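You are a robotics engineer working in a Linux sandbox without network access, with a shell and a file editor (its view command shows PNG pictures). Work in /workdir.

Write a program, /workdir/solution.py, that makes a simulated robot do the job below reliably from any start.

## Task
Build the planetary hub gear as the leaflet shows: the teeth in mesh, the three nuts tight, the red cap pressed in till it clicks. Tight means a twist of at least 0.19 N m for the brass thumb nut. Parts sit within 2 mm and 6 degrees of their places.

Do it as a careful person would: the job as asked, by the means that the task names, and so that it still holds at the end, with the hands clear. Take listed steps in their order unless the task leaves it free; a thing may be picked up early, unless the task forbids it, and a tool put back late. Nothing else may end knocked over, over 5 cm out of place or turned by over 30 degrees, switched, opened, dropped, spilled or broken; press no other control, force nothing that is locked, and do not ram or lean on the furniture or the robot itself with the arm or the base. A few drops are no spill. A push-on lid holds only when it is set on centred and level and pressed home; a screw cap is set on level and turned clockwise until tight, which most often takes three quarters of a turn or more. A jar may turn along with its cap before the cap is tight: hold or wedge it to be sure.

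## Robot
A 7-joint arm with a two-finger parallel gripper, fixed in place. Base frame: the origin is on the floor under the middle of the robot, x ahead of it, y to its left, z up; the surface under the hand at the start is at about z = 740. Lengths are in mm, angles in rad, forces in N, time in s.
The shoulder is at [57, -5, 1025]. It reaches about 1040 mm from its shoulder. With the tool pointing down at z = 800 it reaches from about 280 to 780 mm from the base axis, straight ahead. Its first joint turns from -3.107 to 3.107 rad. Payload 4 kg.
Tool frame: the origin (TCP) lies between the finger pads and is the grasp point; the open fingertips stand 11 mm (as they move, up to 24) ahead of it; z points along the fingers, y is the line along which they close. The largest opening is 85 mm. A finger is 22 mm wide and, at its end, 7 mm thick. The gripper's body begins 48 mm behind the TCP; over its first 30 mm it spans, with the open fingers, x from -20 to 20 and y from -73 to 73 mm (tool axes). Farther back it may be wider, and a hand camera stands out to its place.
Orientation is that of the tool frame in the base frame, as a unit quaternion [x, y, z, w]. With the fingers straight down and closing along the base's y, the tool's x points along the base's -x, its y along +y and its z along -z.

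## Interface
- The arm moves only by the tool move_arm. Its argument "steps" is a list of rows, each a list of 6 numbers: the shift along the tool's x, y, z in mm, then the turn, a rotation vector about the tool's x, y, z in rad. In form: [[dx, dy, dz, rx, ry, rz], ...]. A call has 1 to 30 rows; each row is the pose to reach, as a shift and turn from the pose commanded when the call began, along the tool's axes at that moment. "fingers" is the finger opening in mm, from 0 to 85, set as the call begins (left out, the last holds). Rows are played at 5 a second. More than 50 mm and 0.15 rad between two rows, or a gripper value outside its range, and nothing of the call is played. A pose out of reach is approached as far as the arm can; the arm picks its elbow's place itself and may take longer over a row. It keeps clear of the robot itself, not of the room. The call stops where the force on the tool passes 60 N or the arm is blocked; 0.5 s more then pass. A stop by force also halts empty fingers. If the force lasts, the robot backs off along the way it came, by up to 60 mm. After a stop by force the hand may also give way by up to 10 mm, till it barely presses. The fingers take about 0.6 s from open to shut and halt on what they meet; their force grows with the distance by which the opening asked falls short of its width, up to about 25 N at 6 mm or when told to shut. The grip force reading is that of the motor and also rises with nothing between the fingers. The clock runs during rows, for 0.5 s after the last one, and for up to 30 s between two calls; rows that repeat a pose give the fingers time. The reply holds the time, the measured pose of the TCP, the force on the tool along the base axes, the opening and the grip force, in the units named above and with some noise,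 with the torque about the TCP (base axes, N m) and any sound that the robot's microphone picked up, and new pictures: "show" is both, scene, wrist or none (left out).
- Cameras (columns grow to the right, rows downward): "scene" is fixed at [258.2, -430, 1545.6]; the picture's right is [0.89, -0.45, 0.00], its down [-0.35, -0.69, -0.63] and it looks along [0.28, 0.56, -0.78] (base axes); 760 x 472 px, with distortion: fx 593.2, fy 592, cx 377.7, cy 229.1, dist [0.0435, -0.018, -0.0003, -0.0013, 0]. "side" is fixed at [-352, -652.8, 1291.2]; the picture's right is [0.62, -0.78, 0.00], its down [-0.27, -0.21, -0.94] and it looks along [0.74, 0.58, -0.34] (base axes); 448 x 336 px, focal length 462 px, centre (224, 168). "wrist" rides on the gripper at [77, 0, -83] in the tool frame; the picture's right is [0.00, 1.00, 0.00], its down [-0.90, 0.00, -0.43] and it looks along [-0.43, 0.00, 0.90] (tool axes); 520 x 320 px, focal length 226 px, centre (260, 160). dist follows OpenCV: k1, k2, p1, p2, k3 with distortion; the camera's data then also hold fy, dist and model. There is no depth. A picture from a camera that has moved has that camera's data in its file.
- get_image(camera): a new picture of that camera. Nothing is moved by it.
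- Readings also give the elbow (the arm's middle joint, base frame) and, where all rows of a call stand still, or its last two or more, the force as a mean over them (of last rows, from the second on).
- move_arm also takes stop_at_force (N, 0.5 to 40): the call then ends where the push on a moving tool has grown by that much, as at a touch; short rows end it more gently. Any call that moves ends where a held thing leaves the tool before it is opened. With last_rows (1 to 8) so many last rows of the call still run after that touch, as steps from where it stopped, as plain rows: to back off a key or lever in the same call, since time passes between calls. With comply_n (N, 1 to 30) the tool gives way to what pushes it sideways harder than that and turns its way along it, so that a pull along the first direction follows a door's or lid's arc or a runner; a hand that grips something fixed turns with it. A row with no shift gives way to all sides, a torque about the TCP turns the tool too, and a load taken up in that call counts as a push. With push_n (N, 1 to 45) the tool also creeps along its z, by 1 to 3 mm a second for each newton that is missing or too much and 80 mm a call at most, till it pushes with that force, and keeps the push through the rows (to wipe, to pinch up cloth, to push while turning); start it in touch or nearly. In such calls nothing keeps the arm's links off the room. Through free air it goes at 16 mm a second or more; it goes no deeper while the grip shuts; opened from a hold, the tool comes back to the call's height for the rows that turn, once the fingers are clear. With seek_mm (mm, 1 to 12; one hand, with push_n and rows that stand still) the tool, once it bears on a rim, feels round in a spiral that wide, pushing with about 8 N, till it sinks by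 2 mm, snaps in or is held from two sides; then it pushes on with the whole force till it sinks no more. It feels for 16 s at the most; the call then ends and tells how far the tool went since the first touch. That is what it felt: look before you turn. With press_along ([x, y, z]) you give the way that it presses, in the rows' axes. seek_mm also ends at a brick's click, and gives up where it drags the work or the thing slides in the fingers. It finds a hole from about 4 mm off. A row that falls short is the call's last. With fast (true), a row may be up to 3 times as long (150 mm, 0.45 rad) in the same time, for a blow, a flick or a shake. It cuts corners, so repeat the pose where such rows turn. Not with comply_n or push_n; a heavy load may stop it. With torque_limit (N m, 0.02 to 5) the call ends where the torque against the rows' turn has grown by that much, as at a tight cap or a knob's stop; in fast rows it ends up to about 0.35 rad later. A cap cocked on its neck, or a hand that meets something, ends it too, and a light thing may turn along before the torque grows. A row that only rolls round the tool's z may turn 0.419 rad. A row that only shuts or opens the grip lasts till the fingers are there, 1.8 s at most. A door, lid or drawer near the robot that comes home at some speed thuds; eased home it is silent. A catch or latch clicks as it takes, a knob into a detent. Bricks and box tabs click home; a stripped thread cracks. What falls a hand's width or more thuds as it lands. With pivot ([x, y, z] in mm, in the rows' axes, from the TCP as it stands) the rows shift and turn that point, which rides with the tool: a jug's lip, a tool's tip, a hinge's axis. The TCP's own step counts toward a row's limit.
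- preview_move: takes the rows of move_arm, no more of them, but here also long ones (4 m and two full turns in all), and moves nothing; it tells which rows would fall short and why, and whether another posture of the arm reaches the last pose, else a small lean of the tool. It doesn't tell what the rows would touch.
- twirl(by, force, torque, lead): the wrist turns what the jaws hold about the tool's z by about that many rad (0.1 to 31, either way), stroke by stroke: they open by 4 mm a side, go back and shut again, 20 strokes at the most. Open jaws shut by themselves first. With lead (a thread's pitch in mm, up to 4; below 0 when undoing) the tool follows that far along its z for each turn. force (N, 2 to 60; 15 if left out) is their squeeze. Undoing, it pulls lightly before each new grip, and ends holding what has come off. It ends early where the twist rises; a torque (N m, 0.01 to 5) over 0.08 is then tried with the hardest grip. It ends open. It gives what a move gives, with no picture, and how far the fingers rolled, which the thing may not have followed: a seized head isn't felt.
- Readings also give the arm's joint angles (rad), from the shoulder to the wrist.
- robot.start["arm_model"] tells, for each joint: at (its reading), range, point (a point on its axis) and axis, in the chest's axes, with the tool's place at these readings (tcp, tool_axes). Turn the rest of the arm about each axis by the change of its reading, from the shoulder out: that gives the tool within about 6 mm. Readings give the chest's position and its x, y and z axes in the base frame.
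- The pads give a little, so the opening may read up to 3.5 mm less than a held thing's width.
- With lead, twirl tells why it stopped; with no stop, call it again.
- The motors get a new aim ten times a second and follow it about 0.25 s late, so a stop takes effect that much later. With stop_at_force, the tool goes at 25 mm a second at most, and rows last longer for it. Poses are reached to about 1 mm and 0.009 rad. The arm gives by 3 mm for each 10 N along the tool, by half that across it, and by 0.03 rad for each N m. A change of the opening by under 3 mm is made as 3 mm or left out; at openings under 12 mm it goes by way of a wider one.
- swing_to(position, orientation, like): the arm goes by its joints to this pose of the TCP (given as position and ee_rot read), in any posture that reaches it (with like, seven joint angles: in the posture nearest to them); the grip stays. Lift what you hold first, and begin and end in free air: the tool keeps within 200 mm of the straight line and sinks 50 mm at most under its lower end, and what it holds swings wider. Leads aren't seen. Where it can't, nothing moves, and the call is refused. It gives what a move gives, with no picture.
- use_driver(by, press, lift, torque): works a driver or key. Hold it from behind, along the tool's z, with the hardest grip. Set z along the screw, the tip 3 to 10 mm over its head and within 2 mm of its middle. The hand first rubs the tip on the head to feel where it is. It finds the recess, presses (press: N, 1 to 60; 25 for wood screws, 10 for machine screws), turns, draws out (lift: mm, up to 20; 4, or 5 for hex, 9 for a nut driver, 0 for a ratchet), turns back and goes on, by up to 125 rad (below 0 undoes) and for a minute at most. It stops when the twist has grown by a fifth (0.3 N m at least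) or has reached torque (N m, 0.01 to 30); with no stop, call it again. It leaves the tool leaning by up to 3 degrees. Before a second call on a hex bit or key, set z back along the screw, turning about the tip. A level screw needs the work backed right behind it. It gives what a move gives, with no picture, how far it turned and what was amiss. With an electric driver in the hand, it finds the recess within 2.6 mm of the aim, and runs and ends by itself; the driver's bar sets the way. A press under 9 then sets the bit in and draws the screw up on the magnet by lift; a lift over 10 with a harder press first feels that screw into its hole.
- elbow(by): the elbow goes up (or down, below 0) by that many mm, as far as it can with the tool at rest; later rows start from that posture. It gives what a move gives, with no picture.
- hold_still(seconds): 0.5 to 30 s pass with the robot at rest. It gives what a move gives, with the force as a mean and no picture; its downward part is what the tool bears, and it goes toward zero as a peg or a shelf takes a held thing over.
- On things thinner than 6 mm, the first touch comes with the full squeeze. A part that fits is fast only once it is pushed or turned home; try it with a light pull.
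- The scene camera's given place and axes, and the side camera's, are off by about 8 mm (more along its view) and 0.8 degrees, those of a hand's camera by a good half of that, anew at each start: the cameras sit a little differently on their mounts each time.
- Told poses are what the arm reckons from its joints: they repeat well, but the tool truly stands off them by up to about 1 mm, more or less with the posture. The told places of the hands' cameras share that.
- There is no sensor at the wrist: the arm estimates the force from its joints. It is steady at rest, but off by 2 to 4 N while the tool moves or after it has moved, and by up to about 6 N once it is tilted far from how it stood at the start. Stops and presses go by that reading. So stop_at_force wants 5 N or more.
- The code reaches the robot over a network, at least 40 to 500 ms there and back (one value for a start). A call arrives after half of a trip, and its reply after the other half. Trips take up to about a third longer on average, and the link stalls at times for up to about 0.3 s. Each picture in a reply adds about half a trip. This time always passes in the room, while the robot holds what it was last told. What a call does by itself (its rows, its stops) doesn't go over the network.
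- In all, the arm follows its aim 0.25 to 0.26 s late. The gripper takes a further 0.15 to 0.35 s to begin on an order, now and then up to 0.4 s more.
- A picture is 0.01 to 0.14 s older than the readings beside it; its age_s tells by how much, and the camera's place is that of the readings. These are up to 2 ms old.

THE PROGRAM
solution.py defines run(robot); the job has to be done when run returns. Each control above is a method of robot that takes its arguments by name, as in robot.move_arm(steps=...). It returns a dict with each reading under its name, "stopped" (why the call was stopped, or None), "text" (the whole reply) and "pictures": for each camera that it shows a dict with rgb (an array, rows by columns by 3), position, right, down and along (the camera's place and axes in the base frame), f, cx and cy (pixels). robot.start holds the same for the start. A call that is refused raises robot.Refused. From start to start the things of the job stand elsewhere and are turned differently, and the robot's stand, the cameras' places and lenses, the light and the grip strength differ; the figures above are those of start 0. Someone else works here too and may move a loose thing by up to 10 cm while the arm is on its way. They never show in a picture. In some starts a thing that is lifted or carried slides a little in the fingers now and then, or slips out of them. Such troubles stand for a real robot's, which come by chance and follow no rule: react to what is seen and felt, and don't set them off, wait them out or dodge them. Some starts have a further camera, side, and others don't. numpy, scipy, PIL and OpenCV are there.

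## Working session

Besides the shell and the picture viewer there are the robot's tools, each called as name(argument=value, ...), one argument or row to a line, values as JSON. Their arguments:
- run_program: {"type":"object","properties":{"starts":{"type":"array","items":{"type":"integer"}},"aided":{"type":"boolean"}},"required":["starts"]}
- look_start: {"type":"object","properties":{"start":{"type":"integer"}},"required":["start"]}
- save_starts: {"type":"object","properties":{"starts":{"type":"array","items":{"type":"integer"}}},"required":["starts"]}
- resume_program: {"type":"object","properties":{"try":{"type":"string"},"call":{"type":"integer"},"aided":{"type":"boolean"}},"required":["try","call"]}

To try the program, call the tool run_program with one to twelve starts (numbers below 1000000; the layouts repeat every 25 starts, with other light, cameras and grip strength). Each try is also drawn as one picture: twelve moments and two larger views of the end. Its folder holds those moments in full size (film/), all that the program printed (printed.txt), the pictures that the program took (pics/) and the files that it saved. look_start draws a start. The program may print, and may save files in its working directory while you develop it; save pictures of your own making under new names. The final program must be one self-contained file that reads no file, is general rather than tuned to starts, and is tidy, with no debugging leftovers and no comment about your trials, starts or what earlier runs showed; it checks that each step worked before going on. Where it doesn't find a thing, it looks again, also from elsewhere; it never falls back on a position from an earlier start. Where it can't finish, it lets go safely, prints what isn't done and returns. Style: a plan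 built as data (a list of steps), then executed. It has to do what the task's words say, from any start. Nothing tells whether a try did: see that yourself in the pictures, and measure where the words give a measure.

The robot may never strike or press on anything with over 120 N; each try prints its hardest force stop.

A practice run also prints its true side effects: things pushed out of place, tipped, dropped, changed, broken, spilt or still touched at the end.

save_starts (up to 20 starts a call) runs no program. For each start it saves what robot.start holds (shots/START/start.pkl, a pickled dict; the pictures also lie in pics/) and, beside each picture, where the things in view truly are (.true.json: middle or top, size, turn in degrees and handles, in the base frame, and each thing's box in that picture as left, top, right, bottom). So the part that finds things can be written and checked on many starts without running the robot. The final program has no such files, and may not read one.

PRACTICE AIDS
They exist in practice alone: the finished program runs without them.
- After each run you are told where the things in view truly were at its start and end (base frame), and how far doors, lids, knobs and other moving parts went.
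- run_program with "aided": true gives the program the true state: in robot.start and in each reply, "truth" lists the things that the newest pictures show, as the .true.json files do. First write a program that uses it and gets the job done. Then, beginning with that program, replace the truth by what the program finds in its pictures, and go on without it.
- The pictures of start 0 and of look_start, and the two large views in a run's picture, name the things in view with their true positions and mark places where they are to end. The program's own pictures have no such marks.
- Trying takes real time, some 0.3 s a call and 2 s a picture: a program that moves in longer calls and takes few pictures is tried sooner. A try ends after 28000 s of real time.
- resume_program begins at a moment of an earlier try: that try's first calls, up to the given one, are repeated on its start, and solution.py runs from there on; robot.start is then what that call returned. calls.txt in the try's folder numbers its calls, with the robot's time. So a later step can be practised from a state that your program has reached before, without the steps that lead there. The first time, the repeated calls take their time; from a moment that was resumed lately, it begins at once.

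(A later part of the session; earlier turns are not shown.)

run_program(
  starts=[406,407,408,409,410,412,414,416,418,420,422,423],
)

```text
start 406: the program ran to its end; ended at 1404 s after 587 calls; force stops 0; side effects: none; picture: runs/037_start406/film.png
truly, at the start (base frame, mm): planet carrier middle [612.0, 189.0, 768.0], turned -85.0 degrees; black ring gear middle [677.0, 357.0, 749.0], turned 102.0 degrees; planet pin middle [485.0, 318.0, 766.0], turned -113.0 degrees; planet gear middle [746.0, 12.0, 752.0], turned -38.0 degrees; planet pin middle [468.0, 278.0, 766.0], turned -113.0 degrees; planet gear middle [581.0, -187.0, 752.0], turned 123.0 degrees; planet pin middle [451.0, 237.0, 766.0], turned -113.0 degrees; planet gear middle [386.0, 165.0, 752.0], turned 11.0 degrees; bronze thrust washer middle [476.0, 50.0, 756.0], turned -84.0 degrees; bronze thrust washer middle [480.0, 4.0, 756.0], turned -84.0 degrees; bronze thrust washer middle [485.0, -42.0, 756.0], turned -84.0 degrees; bronze thrust washer middle [489.0, -88.0, 756.0], turned -84.0 degrees; sun gear middle [695.0, -110.0, 752.0], turned -32.0 degrees; blue carrier cover middle [571.0, 650.0, 749.0], turned 103.0 degrees; brass thumb nut middle [720.0, 240.0, 751.0], turned 180.0 degrees; brass thumb nut middle [663.0, 36.0, 751.0], turned -77.0 degrees
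truly, at the end (base frame, mm): planet carrier middle [612.0, 189.0, 768.0], turned -86.0 degrees; black ring gear middle [612.0, 190.0, 761.0], turned 33.0 degrees; planet pin middle [597.0, 159.0, 765.0], turned -138.0 degrees; planet gear middle [593.0, 217.0, 769.0], turned -23.0 degrees; planet pin middle [593.0, 217.0, 765.0], turned -125.0 degrees; planet gear middle [645.0, 192.0, 769.0], turned 169.0 degrees; planet pin middle [645.0, 192.0, 765.0], turned -121.0 degrees; planet gear middle [597.0, 159.0, 769.0], turned -1.0 degrees; bronze thrust washer middle [646.0, 192.0, 756.0], turned -62.0 degrees; bronze thrust washer middle [593.0, 217.0, 756.0], turned -74.0 degrees; bronze thrust washer middle [597.0, 159.0, 756.0], turned -97.0 degrees; bronze thrust washer middle [611.0, 189.0, 756.0], turned -73.0 degrees; sun gear middle [612.0, 189.0, 769.0], turned 9.0 degrees; blue carrier cover middle [612.0, 189.0, 791.0], turned 34.0 degrees; brass thumb nut middle [628.0, 222.0, 799.0], turned 128.0 degrees; brass thumb nut middle [575.0, 186.0, 799.0], turned -87.0 degrees
While trying to lay the ring gear on the carrier: the fingers missed the ring
While trying to press the cap in: a move ended early (stopped in row 7: the held thing left the tool; the commanded pose is now the measured one)
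While trying to press the cap in: a move ended early (stopped in row 6: the held thing left the tool; the commanded pose is now the measured one)
The hub gear is built.

start 407: the program ran to its end; ended at 1326 s after 608 calls; force stops 0; side effects: none; picture: runs/037_start407/film.png
truly, at the start (base frame, mm): planet carrier middle [663.0, 339.0, 768.0], turned -90.0 degrees; black ring gear middle [730.0, 518.0, 749.0], turned 105.0 degrees; planet pin middle [540.0, 562.0, 766.0], turned -78.0 degrees; planet gear middle [672.0, 1.0, 752.0], turned -81.0 degrees; planet pin middle [550.0, 519.0, 766.0], turned -78.0 degrees; planet gear middle [791.0, 173.0, 752.0], turned 29.0 degrees; planet pin middle [559.0, 476.0, 766.0], turned -78.0 degrees; planet gear middle [683.0, 220.0, 752.0], turned 80.0 degrees; bronze thrust washer middle [554.0, 211.0, 756.0], turned -90.0 degrees; bronze thrust washer middle [554.0, 165.0, 756.0], turned -90.0 degrees; bronze thrust washer middle [554.0, 119.0, 756.0], turned -90.0 degrees; bronze thrust washer middle [554.0, 73.0, 756.0], turned -90.0 degrees; sun gear middle [784.0, 2.0, 752.0], turned -135.0 degrees; blue carrier cover middle [554.0, 684.0, 749.0], turned 66.0 degrees; brass thumb nut middle [472.0, 359.0, 751.0], turned -175.0 degrees; brass thumb nut middle [526.0, 396.0, 751.0], turned -55.0 degrees
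truly, at the end (base frame, mm): planet carrier middle [644.0, 329.0, 768.0], turned -92.0 degrees; black ring gear middle [644.0, 330.0, 761.0], turned 56.0 degrees; planet gear middle [626.0, 301.0, 769.0], turned -69.0 degrees; planet gear middle [677.0, 328.0, 769.0], turned 28.0 degrees; planet gear middle [628.0, 359.0, 769.0], turned 100.0 degrees; bronze thrust washer middle [628.0, 359.0, 756.0], turned -56.0 degrees; bronze thrust washer middle [644.0, 329.0, 756.0], turned -56.0 degrees; bronze thrust washer middle [626.0, 301.0, 756.0], turned -102.0 degrees; bronze thrust washer middle [678.0, 328.0, 756.0], turned -21.0 degrees; sun gear middle [644.0, 329.0, 769.0], turned -98.0 degrees; blue carrier cover middle [644.0, 330.0, 791.0], turned 148.0 degrees; brass thumb nut middle [661.0, 297.0, 799.0], turned 147.0 degrees; brass thumb nut middle [607.0, 331.0, 799.0], turned -85.0 degrees; brass thumb nut middle [663.0, 361.0, 799.0], turned 29.0 degrees; red hub cap middle [644.0, 330.0, 803.0], turned 134.0 degrees; washer board middle [554.0, 142.0, 747.0], turned -90.0 degrees
While trying to mesh planet 2 with the ring: a move ended early (stopped in row 8: the held thing left the tool; the commanded pose is now the measured one)
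The hub gear is built.

start 408: the program ran to its end; ended at 1317 s after 537 calls; force stops 0; side effects: none; picture: runs/037_start408/film.png
truly, at the start (base frame, mm): planet carrier middle [582.0, 243.0, 768.0], turned -92.0 degrees; black ring gear middle [677.0, 430.0, 749.0], turned 1.0 degrees; planet pin middle [406.0, 408.0, 766.0], turned -57.0 degrees; planet gear middle [649.0, -69.0, 752.0], turned 155.0 degrees; planet pin middle [430.0, 371.0, 766.0], turned -57.0 degrees; planet gear middle [652.0, 41.0, 752.0], turned -148.0 degrees; planet pin middle [453.0, 334.0, 766.0], turned -57.0 degrees; planet gear middle [777.0, 25.0, 752.0], turned -171.0 degrees; bronze thrust washer middle [572.0, 121.0, 756.0], turned -103.0 degrees; bronze thrust washer middle [562.0, 76.0, 756.0], turned -103.0 degrees; bronze thrust washer middle [552.0, 31.0, 756.0], turned -103.0 degrees; bronze thrust washer middle [541.0, -14.0, 756.0], turned -103.0 degrees; sun gear middle [650.0, -182.0, 752.0], turned -10.0 degrees; blue carrier cover middle [404.0, 519.0, 749.0], turned -73.0 degrees; brass thumb nut middle [745.0, 205.0, 751.0], turned -161.0 degrees; brass thumb nut middle [441.0, 232.0, 751.0], turned -36.0 degrees
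truly, at the end (base frame, mm): planet carrier middle [582.0, 243.0, 768.0], turned -93.0 degrees; black ring gear middle [582.0, 243.0, 761.0], turned 135.0 degrees; planet pin middle [566.0, 273.0, 765.0], turned -83.0 degrees; planet gear middle [566.0, 273.0, 769.0], turned 180.0 degrees; planet pin middle [563.0, 215.0, 765.0], turned -45.0 degrees; planet gear middle [563.0, 215.0, 769.0], turned -132.0 degrees; planet pin middle [615.0, 241.0, 765.0], turned -78.0 degrees; planet gear middle [615.0, 241.0, 769.0], turned -131.0 degrees; bronze thrust washer middle [581.0, 243.0, 756.0], turned -69.0 degrees; bronze thrust washer middle [566.0, 273.0, 756.0], turned -58.0 degrees; bronze thrust washer middle [563.0, 214.0, 756.0], turned -108.0 degrees; bronze thrust washer middle [615.0, 241.0, 756.0], turned -23.0 degrees; sun gear middle [582.0, 243.0, 769.0], turned 38.0 degrees; blue carrier cover middle [582.0, 243.0, 791.0], turned -93.0 degrees; brass thumb nut middle [545.0, 245.0, 799.0], turned 139.0 degrees; brass thumb nut middle [598.0, 210.0, 799.0], turned -73.0 degrees
While trying to start nut 3 on its stud: a move ended early (stopped in row 6: the held thing left the tool; the commanded pose is now the measured one)
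The hub gear is built.

start 409: the program ran to its end; ended at 1313 s after 552 calls; force stops 0; side effects: none; picture: runs/037_start409/film.png
truly, at the start (base frame, mm): planet carrier middle [575.0, 103.0, 768.0], turned -87.0 degrees; black ring gear middle [717.0, 341.0, 749.0], turned 159.0 degrees; planet pin middle [587.0, 320.0, 766.0], turned -102.0 degrees; planet gear middle [386.0, 90.0, 752.0], turned 168.0 degrees; planet pin middle [577.0, 277.0, 766.0], turned -102.0 degrees; planet gear middle [347.0, -107.0, 752.0], turned 111.0 degrees; planet pin middle [568.0, 234.0, 766.0], turned -102.0 degrees; planet gear middle [335.0, -17.0, 752.0], turned -180.0 degrees; bronze thrust washer middle [547.0, -49.0, 756.0], turned -86.0 degrees; bronze thrust washer middle [550.0, -95.0, 756.0], turned -86.0 degrees; bronze thrust washer middle [554.0, -141.0, 756.0], turned -86.0 degrees; bronze thrust washer middle [557.0, -187.0, 756.0], turned -86.0 degrees; sun gear middle [653.0, -238.0, 752.0], turned 100.0 degrees; blue carrier cover middle [665.0, 550.0, 749.0], turned 49.0 degrees; brass thumb nut middle [721.0, 82.0, 751.0], turned -130.0 degrees; brass thumb nut middle [768.0, -94.0, 751.0], turned 19.0 degrees
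truly, at the end (base frame, mm): planet carrier middle [574.0, 104.0, 768.0], turned -87.0 degrees; black ring gear middle [574.0, 104.0, 761.0], turned 159.0 degrees; planet pin middle [559.0, 74.0, 765.0], turned -122.0 degrees; planet gear middle [556.0, 132.0, 769.0], turned 163.0 degrees; planet pin middle [556.0, 132.0, 765.0], turned -121.0 degrees; planet gear middle [559.0, 74.0, 769.0], turned 139.0 degrees; planet pin middle [608.0, 105.0, 765.0], turned -117.0 degrees; planet gear middle [608.0, 106.0, 769.0], turned -27.0 degrees; bronze thrust washer middle [556.0, 132.0, 756.0], turned -77.0 degrees; bronze thrust washer middle [559.0, 74.0, 756.0], turned -97.0 degrees; bronze thrust washer middle [574.0, 104.0, 756.0], turned -52.0 degrees; bronze thrust washer middle [608.0, 105.0, 756.0], turned -63.0 degrees; sun gear middle [574.0, 104.0, 769.0], turned 161.0 degrees; blue carrier cover middle [575.0, 104.0, 791.0], turned 33.0 degrees; brass thumb nut middle [591.0, 137.0, 799.0], turned -167.0 degrees; brass thumb nut middle [537.0, 102.0, 799.0], turned 129.0 degrees
While trying to mesh planet 1 with the ring: a move ended early (stopped in row 4: the held thing left the tool; the commanded pose is now the measured one)
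While trying to mesh the sun with the planets: the fingers missed the sun
The hub gear is built.

start 410: the program ran to its end; ended at 1192 s after 534 calls; force stops 0; side effects: none; picture: runs/037_start410/film.png
truly, at the start (base frame, mm): planet carrier middle [591.0, 172.0, 768.0], turned 180.0 degrees; black ring gear middle [687.0, 434.0, 749.0], turned 165.0 degrees; planet pin middle [471.0, 382.0, 766.0], turned -82.0 degrees; planet gear middle [551.0, -207.0, 752.0], turned -34.0 degrees; planet pin middle [478.0, 338.0, 766.0], turned -82.0 degrees; planet gear middle [866.0, -129.0, 752.0], turned -63.0 degrees; planet pin middle [484.0, 295.0, 766.0], turned -82.0 degrees; planet gear middle [628.0, 13.0, 752.0], turned 5.0 degrees; bronze thrust washer middle [499.0, 30.0, 756.0], turned -80.0 degrees; bronze thrust washer middle [507.0, -16.0, 756.0], turned -80.0 degrees; bronze thrust washer middle [515.0, -61.0, 756.0], turned -80.0 degrees; bronze thrust washer middle [524.0, -106.0, 756.0], turned -80.0 degrees; sun gear middle [652.0, -133.0, 752.0], turned -129.0 degrees; blue carrier cover middle [516.0, 589.0, 749.0], turned 142.0 degrees; brass thumb nut middle [354.0, -82.0, 751.0], turned 65.0 degrees; brass thumb nut middle [717.0, 308.0, 751.0], turned 90.0 degrees
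truly, at the end (base frame, mm): planet carrier middle [592.0, 172.0, 768.0], turned 179.0 degrees; black ring gear middle [591.0, 171.0, 761.0], turned 159.0 degrees; planet pin middle [621.0, 188.0, 765.0], turned -102.0 degrees; planet gear middle [621.0, 188.0, 769.0], turned 18.0 degrees; planet pin middle [563.0, 189.0, 765.0], turned -99.0 degrees; planet gear middle [592.0, 138.0, 769.0], turned -53.0 degrees; planet pin middle [591.0, 138.0, 765.0], turned -104.0 degrees; planet gear middle [563.0, 189.0, 769.0], turned 20.0 degrees; bronze thrust washer middle [563.0, 189.0, 756.0], turned -45.0 degrees; bronze thrust washer middle [621.0, 189.0, 756.0], turned -79.0 degrees; bronze thrust washer middle [591.0, 138.0, 756.0], turned -82.0 degrees; bronze thrust washer middle [591.0, 172.0, 756.0], turned -91.0 degrees; sun gear middle [592.0, 172.0, 769.0], turned -107.0 degrees; blue carrier cover middle [592.0, 172.0, 791.0], turned 59.0 degrees; brass thumb nut middle [623.0, 153.0, 799.0], turned 65.0 degrees; brass thumb nut middle [559.0, 154.0, 799.0], turned 56.0 degrees
The hub gear is built.

start 412: the program ran to its end; ended at 1372 s after 562 calls; force stops 0; side effects: none; picture: runs/037_start412/film.png
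truly, at the start (base frame, mm): planet carrier middle [465.0, 318.0, 768.0], turned 21.0 degrees; black ring gear middle [721.0, 413.0, 749.0], turned -5.0 degrees; planet pin middle [564.0, 545.0, 766.0], turned -78.0 degrees; planet gear middle [656.0, 27.0, 752.0], turned -91.0 degrees; planet pin middle [573.0, 502.0, 766.0], turned -78.0 degrees; planet gear middle [691.0, -35.0, 752.0], turned -19.0 degrees; planet pin middle [582.0, 459.0, 766.0], turned -78.0 degrees; planet gear middle [627.0, 134.0, 752.0], turned 31.0 degrees; bronze thrust washer middle [507.0, 169.0, 756.0], turned -91.0 degrees; bronze thrust washer middle [506.0, 123.0, 756.0], turned -91.0 degrees; bronze thrust washer middle [506.0, 77.0, 756.0], turned -91.0 degrees; bronze thrust washer middle [505.0, 31.0, 756.0], turned -91.0 degrees; sun gear middle [711.0, 170.0, 752.0], turned -133.0 degrees; blue carrier cover middle [544.0, 709.0, 749.0], turned 49.0 degrees; brass thumb nut middle [835.0, 10.0, 751.0], turned 118.0 degrees; brass thumb nut middle [672.0, 252.0, 751.0], turned 107.0 degrees
truly, at the end (base frame, mm): planet carrier middle [462.0, 319.0, 768.0], turned 21.0 degrees; black ring gear middle [462.0, 320.0, 761.0], turned 41.0 degrees; planet pin middle [450.0, 350.0, 765.0], turned -80.0 degrees; planet gear middle [496.0, 313.0, 769.0], turned -47.0 degrees; planet pin middle [441.0, 293.0, 765.0], turned -88.0 degrees; planet gear middle [441.0, 293.0, 769.0], turned 24.0 degrees; planet pin middle [496.0, 313.0, 765.0], turned -85.0 degrees; planet gear middle [450.0, 351.0, 769.0], turned 72.0 degrees; sun gear middle [462.0, 319.0, 769.0], turned -111.0 degrees; blue carrier cover middle [462.0, 319.0, 791.0], turned 20.0 degrees; brass thumb nut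 middle [486.0, 347.0, 799.0], turned 127.0 degrees; brass thumb nut middle [475.0, 284.0, 799.0], turned 88.0 degrees; brass thumb nut middle [426.0, 325.0, 799.0], turned 25.0 degrees; red hub cap middle [462.0, 319.0, 803.0], turned -43.0 degrees; washer board middle [506.0, 100.0, 747.0], turned -91.0 degrees; pin block middle [573.0, 502.0, 749.0], turned -78.0 degrees
The hub gear is built.

start 414: the program ran to its end; ended at 1312 s after 591 calls; force stops 0; side effects: none; picture: runs/037_start414/film.png
truly, at the start (base frame, mm): planet carrier middle [474.0, 314.0, 768.0], turned -77.0 degrees; black ring gear middle [698.0, 385.0, 749.0], turned 110.0 degrees; planet pin middle [464.0, 565.0, 766.0], turned -66.0 degrees; planet gear middle [453.0, 159.0, 752.0], turned -28.0 degrees; planet pin middle [482.0, 524.0, 766.0], turned -66.0 degrees; planet gear middle [670.0, 117.0, 752.0], turned 139.0 degrees; planet pin middle [500.0, 484.0, 766.0], turned -66.0 degrees; planet gear middle [599.0, 107.0, 752.0], turned -107.0 degrees; bronze thrust washer middle [525.0, 186.0, 756.0], turned -90.0 degrees; bronze thrust washer middle [525.0, 140.0, 756.0], turned -90.0 degrees; bronze thrust washer middle [525.0, 94.0, 756.0], turned -90.0 degrees; bronze thrust washer middle [525.0, 48.0, 756.0], turned -90.0 degrees; sun gear middle [788.0, -64.0, 752.0], turned -13.0 degrees; blue carrier cover middle [652.0, 574.0, 749.0], turned 153.0 degrees; brass thumb nut middle [713.0, -18.0, 751.0], turned -24.0 degrees; brass thumb nut middle [558.0, -43.0, 751.0], turned 146.0 degrees
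truly, at the end (base frame, mm): planet carrier middle [475.0, 316.0, 768.0], turned -77.0 degrees; black ring gear middle [475.0, 316.0, 761.0], turned 104.0 degrees; planet pin middle [508.0, 324.0, 765.0], turned -101.0 degrees; planet gear middle [466.0, 284.0, 769.0], turned -32.0 degrees; planet pin middle [452.0, 341.0, 765.0], turned -43.0 degrees; planet gear middle [452.0, 341.0, 769.0], turned -175.0 degrees; planet pin middle [465.0, 284.0, 765.0], turned -80.0 degrees; planet gear middle [508.0, 324.0, 769.0], turned -80.0 degrees; bronze thrust washer middle [508.0, 323.0, 756.0], turned -56.0 degrees; bronze thrust washer middle [475.0, 316.0, 756.0], turned -56.0 degrees; bronze thrust washer middle [466.0, 284.0, 756.0], turned -89.0 degrees; sun gear middle [475.0, 316.0, 769.0], turned 39.0 degrees; blue carrier cover middle [475.0, 316.0, 791.0], turned 163.0 degrees; brass thumb nut middle [500.0, 289.0, 799.0], turned -15.0 degrees; brass thumb nut middle [486.0, 352.0, 799.0], turned 167.0 degrees; brass thumb nut middle [439.0, 308.0, 799.0], turned -149.0 degrees
While trying to lay the ring gear on the carrier: the ring does not sit in its place
The hub gear is built.

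start 416: the program ran to its end; ended at 1186 s after 536 calls; force stops 0; side effects: none; picture: runs/037_start416/film.png
truly, at the start (base frame, mm): planet carrier middle [543.0, 114.0, 768.0], turned -162.0 degrees; black ring gear middle [444.0, 450.0, 749.0], turned 9.0 degrees; planet pin middle [628.0, 370.0, 766.0], turned -106.0 degrees; planet gear middle [720.0, 37.0, 752.0], turned -16.0 degrees; planet pin middle [616.0, 327.0, 766.0], turned -106.0 degrees; planet gear middle [489.0, -154.0, 752.0], turned 65.0 degrees; planet pin middle [604.0, 285.0, 766.0], turned -106.0 degrees; planet gear middle [642.0, -190.0, 752.0], turned -2.0 degrees; bronze thrust washer middle [575.0, -14.0, 756.0], turned -90.0 degrees; bronze thrust washer middle [575.0, -60.0, 756.0], turned -90.0 degrees; bronze thrust washer middle [575.0, -106.0, 756.0], turned -90.0 degrees; bronze thrust washer middle [575.0, -152.0, 756.0], turned -90.0 degrees; sun gear middle [875.0, -200.0, 752.0], turned -97.0 degrees; blue carrier cover middle [774.0, 433.0, 749.0], turned -15.0 degrees; brass thumb nut middle [790.0, 18.0, 751.0], turned -104.0 degrees; brass thumb nut middle [780.0, -233.0, 751.0], turned -22.0 degrees
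truly, at the end (base frame, mm): planet carrier middle [543.0, 114.0, 768.0], turned -162.0 degrees; black ring gear middle [544.0, 114.0, 761.0], turned -28.0 degrees; planet pin middle [554.0, 82.0, 765.0], turned -129.0 degrees; planet gear middle [554.0, 82.0, 769.0], turned -8.0 degrees; planet pin middle [510.0, 122.0, 765.0], turned -148.0 degrees; planet gear middle [566.0, 139.0, 769.0], turned 88.0 degrees; planet pin middle [566.0, 139.0, 765.0], turned -122.0 degrees; planet gear middle [510.0, 121.0, 769.0], turned 17.0 degrees; bronze thrust washer middle [510.0, 121.0, 756.0], turned -34.0 degrees; bronze thrust washer middle [566.0, 139.0, 756.0], turned -113.0 degrees; bronze thrust washer middle [543.0, 114.0, 756.0], turned -68.0 degrees; bronze thrust washer middle [554.0, 82.0, 756.0], turned -80.0 degrees; sun gear middle [543.0, 114.0, 769.0], turned -62.0 degrees; blue carrier cover middle [544.0, 114.0, 791.0], turned -42.0 degrees; brass thumb nut middle [518.0, 87.0, 799.0], turned -129.0 degrees; brass thumb nut middle [579.0, 107.0, 799.0], turned -22.0 degrees
The hub gear is built.

start 418: the program ran to its end; ended at 298 s after 190 calls; force stops 0; side effects: none; picture: runs/037_start418/film.png
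truly, at the start (base frame, mm): planet carrier middle [690.0, 292.0, 768.0], turned 98.0 degrees; black ring gear middle [657.0, 450.0, 749.0], turned -90.0 degrees; planet pin middle [484.0, 428.0, 766.0], turned -109.0 degrees; planet gear middle [535.0, -158.0, 752.0], turned 60.0 degrees; planet pin middle [469.0, 386.0, 766.0], turned -109.0 degrees; planet gear middle [605.0, 170.0, 752.0], turned 91.0 degrees; planet pin middle [455.0, 345.0, 766.0], turned -109.0 degrees; planet gear middle [727.0, -113.0, 752.0], turned -140.0 degrees; bronze thrust washer middle [525.0, 218.0, 756.0], turned -86.0 degrees; bronze thrust washer middle [528.0, 172.0, 756.0], turned -86.0 degrees; bronze thrust washer middle [531.0, 126.0, 756.0], turned -86.0 degrees; bronze thrust washer middle [534.0, 80.0, 756.0], turned -86.0 degrees; sun gear middle [382.0, 137.0, 752.0], turned 166.0 degrees; blue carrier cover middle [799.0, 584.0, 749.0], turned 98.0 degrees; brass thumb nut middle [457.0, -21.0, 751.0], turned -18.0 degrees; brass thumb nut middle [606.0, -20.0, 751.0], turned -175.0 degrees
truly, at the end (base frame, mm): planet carrier middle [374.0, 354.0, 768.0], turned 69.0 degrees; black ring gear middle [333.0, 293.0, 759.0], turned 75.0 degrees; planet pin middle [246.0, 432.0, 766.0], turned -92.0 degrees; planet gear middle [535.0, -158.0, 752.0], turned 60.0 degrees; planet pin middle [253.0, 388.0, 766.0], turned -70.0 degrees; planet gear middle [605.0, 170.0, 752.0], turned 91.0 degrees; planet pin middle [260.0, 344.0, 766.0], turned -74.0 degrees; planet gear middle [727.0, -113.0, 752.0], turned -140.0 degrees; bronze thrust washer middle [525.0, 218.0, 756.0], turned -86.0 degrees; bronze thrust washer middle [528.0, 172.0, 756.0], turned -86.0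 degrees; bronze thrust washer middle [531.0, 126.0, 756.0], turned -86.0 degrees; bronze thrust washer middle [534.0, 80.0, 756.0], turned -86.0 degrees; sun gear middle [382.0, 137.0, 752.0], turned 166.0 degrees; blue carrier cover middle [799.0, 584.0, 749.0], turned 98.0 degrees; brass thumb nut middle [457.0, -21.0, 751.0], turned -18.0 degrees; brass thumb nut middle [606.0, -20.0, 751.0], turned -175.0 degrees
While trying to lay the ring gear on the carrier: the ring does not sit in its place
While trying to lay the ring gear on the carrier: something is in the hand's way
While trying to lay the ring gear on the carrier: the fingers met something on the way to the ring
While trying to lay the ring gear on the carrier: something is in the hand's way
While trying to lay the ring gear on the carrier: something is in the hand's way
While trying to lay the ring gear on the carrier: something is in the hand's way
While trying to lay the ring gear on the carrier: something is in the hand's way
While trying to lay the ring gear on the carrier: something is in the hand's way
While trying to lay the ring gear on the carrier: something is in the hand's way
While trying to lay the ring gear on the carrier: something is in the hand's way
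While trying to lay the ring gear on the carrier: something is in the hand's way
While trying to lay the ring gear on the carrier: something is in the hand's way
While trying to lay the ring gear on the carrier: something is in the hand's way
While trying to lay the ring gear on the carrier: something is in the hand's way
While trying to lay the ring gear on the carrier: something is in the hand's way
While trying to lay the ring gear on the carrier: something is in the hand's way
Withdrawing: something is in the hand's way
Withdrawing: something is in the hand's way
Not done: lay the ring gear on the carrier; stand pin 1 in its hole; stand pin 2 in its hole; stand pin 3 in its hole; slip washer 1 on; slip washer 2 on; slip washer 3 on; slip washer 4 on; mesh planet 1 with the ring; mesh planet 2 with the ring; mesh planet 3 with the ring; mesh the sun with the planets; make sure that pin 1 is still in; make sure that pin 2 is still in; make sure that pin 3 is still in; put the cover on; start nut 1 on its stud; tighten nut 1; start nut 2 on its stud; tighten nut 2; start nut 3 on its stud; tighten nut 3; press the cap in

start 420: the program ran to its end; ended at 1229 s after 540 calls; force stops 0; side effects: none; picture: runs/037_start420/film.png
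truly, at the start (base frame, mm): planet carrier middle [659.0, 27.0, 768.0], turned -72.0 degrees; black ring gear middle [715.0, 280.0, 749.0], turned -176.0 degrees; planet pin middle [409.0, 218.0, 766.0], turned -87.0 degrees; planet gear middle [770.0, -121.0, 752.0], turned -87.0 degrees; planet pin middle [411.0, 174.0, 766.0], turned -87.0 degrees; planet gear middle [624.0, -106.0, 752.0], turned 34.0 degrees; planet pin middle [414.0, 130.0, 766.0], turned -87.0 degrees; planet gear middle [631.0, -276.0, 752.0], turned 53.0 degrees; bronze thrust washer middle [513.0, -11.0, 756.0], turned -97.0 degrees; bronze thrust washer middle [508.0, -57.0, 756.0], turned -97.0 degrees; bronze thrust washer middle [503.0, -103.0, 756.0], turned -97.0 degrees; bronze thrust washer middle [497.0, -149.0, 756.0], turned -97.0 degrees; sun gear middle [616.0, -193.0, 752.0], turned -149.0 degrees; blue carrier cover middle [587.0, 462.0, 749.0], turned 177.0 degrees; brass thumb nut middle [794.0, -15.0, 751.0], turned 164.0 degrees; brass thumb nut middle [533.0, 176.0, 751.0], turned 75.0 degrees
truly, at the end (base frame, mm): planet carrier middle [659.0, 27.0, 768.0], turned -73.0 degrees; black ring gear middle [659.0, 26.0, 761.0], turned -179.0 degrees; planet gear middle [634.0, 49.0, 769.0], turned -88.0 degrees; planet pin middle [634.0, 49.0, 765.0], turned -104.0 degrees; planet gear middle [691.0, 37.0, 769.0], turned 30.0 degrees; planet pin middle [651.0, -6.0, 765.0], turned -103.0 degrees; planet gear middle [652.0, -6.0, 769.0], turned 80.0 degrees; sun gear middle [659.0, 27.0, 769.0], turned -151.0 degrees; blue carrier cover middle [659.0, 27.0, 791.0], turned 167.0 degrees; brass thumb nut middle [623.0, 16.0, 799.0], turned 136.0 degrees; brass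 thumb nut middle [667.0, 63.0, 799.0], turned 32.0 degrees; brass thumb nut middle [686.0, 2.0, 799.0], turned 17.0 degrees; red hub cap middle [659.0, 27.0, 803.0], turned -19.0 degrees; washer board middle [505.0, -80.0, 747.0], turned -97.0 degrees; pin block middle [411.0, 174.0, 749.0], turned -86.0 degrees; hub gear leaflet middle [927.0, 120.0, 873.0], turned -90.0 degrees
The hub gear is built.

start 422: the program ran to its end; ended at 287 s after 160 calls; force stops 0; side effects: none; picture: runs/037_start422/film.png
truly, at the start (base frame, mm): planet carrier middle [600.0, 337.0, 768.0], turned -90.0 degrees; black ring gear middle [700.0, 508.0, 749.0], turned -80.0 degrees; planet pin middle [416.0, 482.0, 766.0], turned -65.0 degrees; planet gear middle [374.0, 205.0, 752.0], turned -33.0 degrees; planet pin middle [435.0, 442.0, 766.0], turned -65.0 degrees; planet gear middle [594.0, 208.0, 752.0], turned -15.0 degrees; planet pin middle [454.0, 403.0, 766.0], turned -65.0 degrees; planet gear middle [452.0, 125.0, 752.0], turned -108.0 degrees; bronze thrust washer middle [525.0, 186.0, 756.0], turned -90.0 degrees; bronze thrust washer middle [525.0, 140.0, 756.0], turned -90.0 degrees; bronze thrust washer middle [525.0, 94.0, 756.0], turned -90.0 degrees; bronze thrust washer middle [525.0, 48.0, 756.0], turned -90.0 degrees; sun gear middle [888.0, 17.0, 752.0], turned 26.0 degrees; blue carrier cover middle [540.0, 668.0, 749.0], turned -30.0 degrees; brass thumb nut middle [663.0, -17.0, 751.0], turned -23.0 degrees; brass thumb nut middle [449.0, 283.0, 751.0], turned -132.0 degrees
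truly, at the end (base frame, mm): planet carrier middle [600.0, 337.0, 768.0], turned -90.0 degrees; black ring gear middle [291.0, 557.0, 762.0], turned -37.0 degrees; planet pin middle [266.0, 495.0, 766.0], turned 33.0 degrees; planet gear middle [374.0, 205.0, 752.0], turned -33.0 degrees; planet pin middle [308.0, 515.0, 766.0], turned 23.0 degrees; planet gear middle [594.0, 208.0, 752.0], turned -15.0 degrees; planet pin middle [352.0, 527.0, 766.0], turned 32.0 degrees; planet gear middle [452.0, 125.0, 752.0], turned -108.0 degrees; bronze thrust washer middle [525.0, 186.0, 756.0], turned -90.0 degrees; bronze thrust washer middle [525.0, 140.0, 756.0], turned -90.0 degrees; bronze thrust washer middle [525.0, 94.0, 756.0], turned -90.0 degrees; bronze thrust washer middle [525.0, 48.0, 756.0], turned -90.0 degrees; sun gear middle [888.0, 17.0, 752.0], turned 26.0 degrees; blue carrier cover middle [540.0, 668.0, 749.0], turned -30.0 degrees; brass thumb nut middle [663.0, -17.0, 751.0], turned -23.0 degrees; brass thumb nut middle [449.0, 283.0, 751.0], turned -132.0 degrees
While trying to lay the ring gear on the carrier: the hand does not get to its place
While trying to lay the ring gear on the carrier: something is in the hand's way
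While trying to lay the ring gear on the carrier: something is in the hand's way
While trying to lay the ring gear on the carrier: something is in the hand's way
While trying to lay the ring gear on the carrier: something is in the hand's way
While trying to lay the ring gear on the carrier: something is in the hand's way
While trying to lay the ring gear on the carrier: something is in the hand's way
While trying to lay the ring gear on the carrier: something is in the hand's way
While trying to lay the ring gear on the carrier: something is in the hand's way
While trying to lay the ring gear on the carrier: something is in the hand's way
While trying to lay the ring gear on the carrier: something is in the hand's way
While trying to lay the ring gear on the carrier: something is in the hand's way
While trying to lay the ring gear on the carrier: something is in the hand's way
While trying to lay the ring gear on the carrier: something is in the hand's way
While trying to lay the ring gear on the carrier: something is in the hand's way
While trying to lay the ring gear on the carrier: something is in the hand's way
Withdrawing: something is in the hand's way
Withdrawing: something is in the hand's way
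Not done: lay the ring gear on the carrier; stand pin 1 in its hole; stand pin 2 in its hole; stand pin 3 in its hole; slip washer 1 on; slip washer 2 on; slip washer 3 on; slip washer 4 on; mesh planet 1 with the ring; mesh planet 2 with the ring; mesh planet 3 with the ring; mesh the sun with the planets; make sure that pin 1 is still in; make sure that pin 2 is still in; make sure that pin 3 is still in; put the cover on; start nut 1 on its stud; tighten nut 1; start nut 2 on its stud; tighten nut 2; start nut 3 on its stud; tighten nut 3; press the cap in

start 423: the program ran to its end; ended at 1265 s after 589 calls; force stops 0; side effects: none; picture: runs/037_start423/film.png
truly, at the start (base frame, mm): planet carrier middle [591.0, 322.0, 768.0], turned -86.0 degrees; black ring gear middle [718.0, 511.0, 749.0], turned -73.0 degrees; planet pin middle [394.0, 408.0, 766.0], turned -90.0 degrees; planet gear middle [769.0, 304.0, 752.0], turned -142.0 degrees; planet pin middle [394.0, 364.0, 766.0], turned -90.0 degrees; planet gear middle [579.0, 446.0, 752.0], turned -179.0 degrees; planet pin middle [394.0, 320.0, 766.0], turned -90.0 degrees; planet gear middle [455.0, 260.0, 752.0], turned -92.0 degrees; bronze thrust washer middle [475.0, 177.0, 756.0], turned -71.0 degrees; bronze thrust washer middle [490.0, 134.0, 756.0], turned -71.0 degrees; bronze thrust washer middle [505.0, 90.0, 756.0], turned -71.0 degrees; bronze thrust washer middle [520.0, 47.0, 756.0], turned -71.0 degrees; sun gear middle [739.0, 46.0, 752.0], turned -82.0 degrees; blue carrier cover middle [603.0, 712.0, 749.0], turned 140.0 degrees; brass thumb nut middle [632.0, -21.0, 751.0], turned 54.0 degrees; brass thumb nut middle [775.0, 239.0, 751.0], turned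 -108.0 degrees
truly, at the end (base frame, mm): planet carrier middle [591.0, 322.0, 768.0], turned -86.0 degrees; black ring gear middle [591.0, 322.0, 761.0], turned -138.0 degrees; planet pin middle [576.0, 292.0, 765.0], turned -107.0 degrees; planet gear middle [576.0, 292.0, 769.0], turned -143.0 degrees; planet pin middle [572.0, 350.0, 765.0], turned -104.0 degrees; planet gear middle [625.0, 325.0, 769.0], turned 170.0 degrees; planet pin middle [625.0, 325.0, 765.0], turned -85.0 degrees; planet gear middle [572.0, 350.0, 769.0], turned -93.0 degrees; bronze thrust washer middle [625.0, 325.0, 756.0], turned -61.0 degrees; bronze thrust washer middle [572.0, 350.0, 756.0], turned -61.0 degrees; bronze thrust washer middle [576.0, 292.0, 756.0], turned -94.0 degrees; bronze thrust washer middle [591.0, 322.0, 756.0], turned -58.0 degrees; sun gear middle [591.0, 322.0, 769.0], turned -53.0 degrees; blue carrier cover middle [591.0, 323.0, 791.0], turned 154.0 degrees; brass thumb nut middle [607.0, 355.0, 799.0], turned 65.0 degrees; brass thumb nut middle [554.0, 320.0, 799.0], turned -123.0 degrees
While trying to mesh planet 2 with the ring: a move ended early (stopped in row 3: the held thing left the tool; the commanded pose is now the measured one)
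While trying to mesh planet 3 with the ring: a move ended early (stopped in row 13: the held thing left the tool; the commanded pose is now the measured one)
While trying to start nut 2 on its stud: a move ended early (stopped in row 11: the held thing left the tool; the commanded pose is now the measured one)
The hub gear is built.
```

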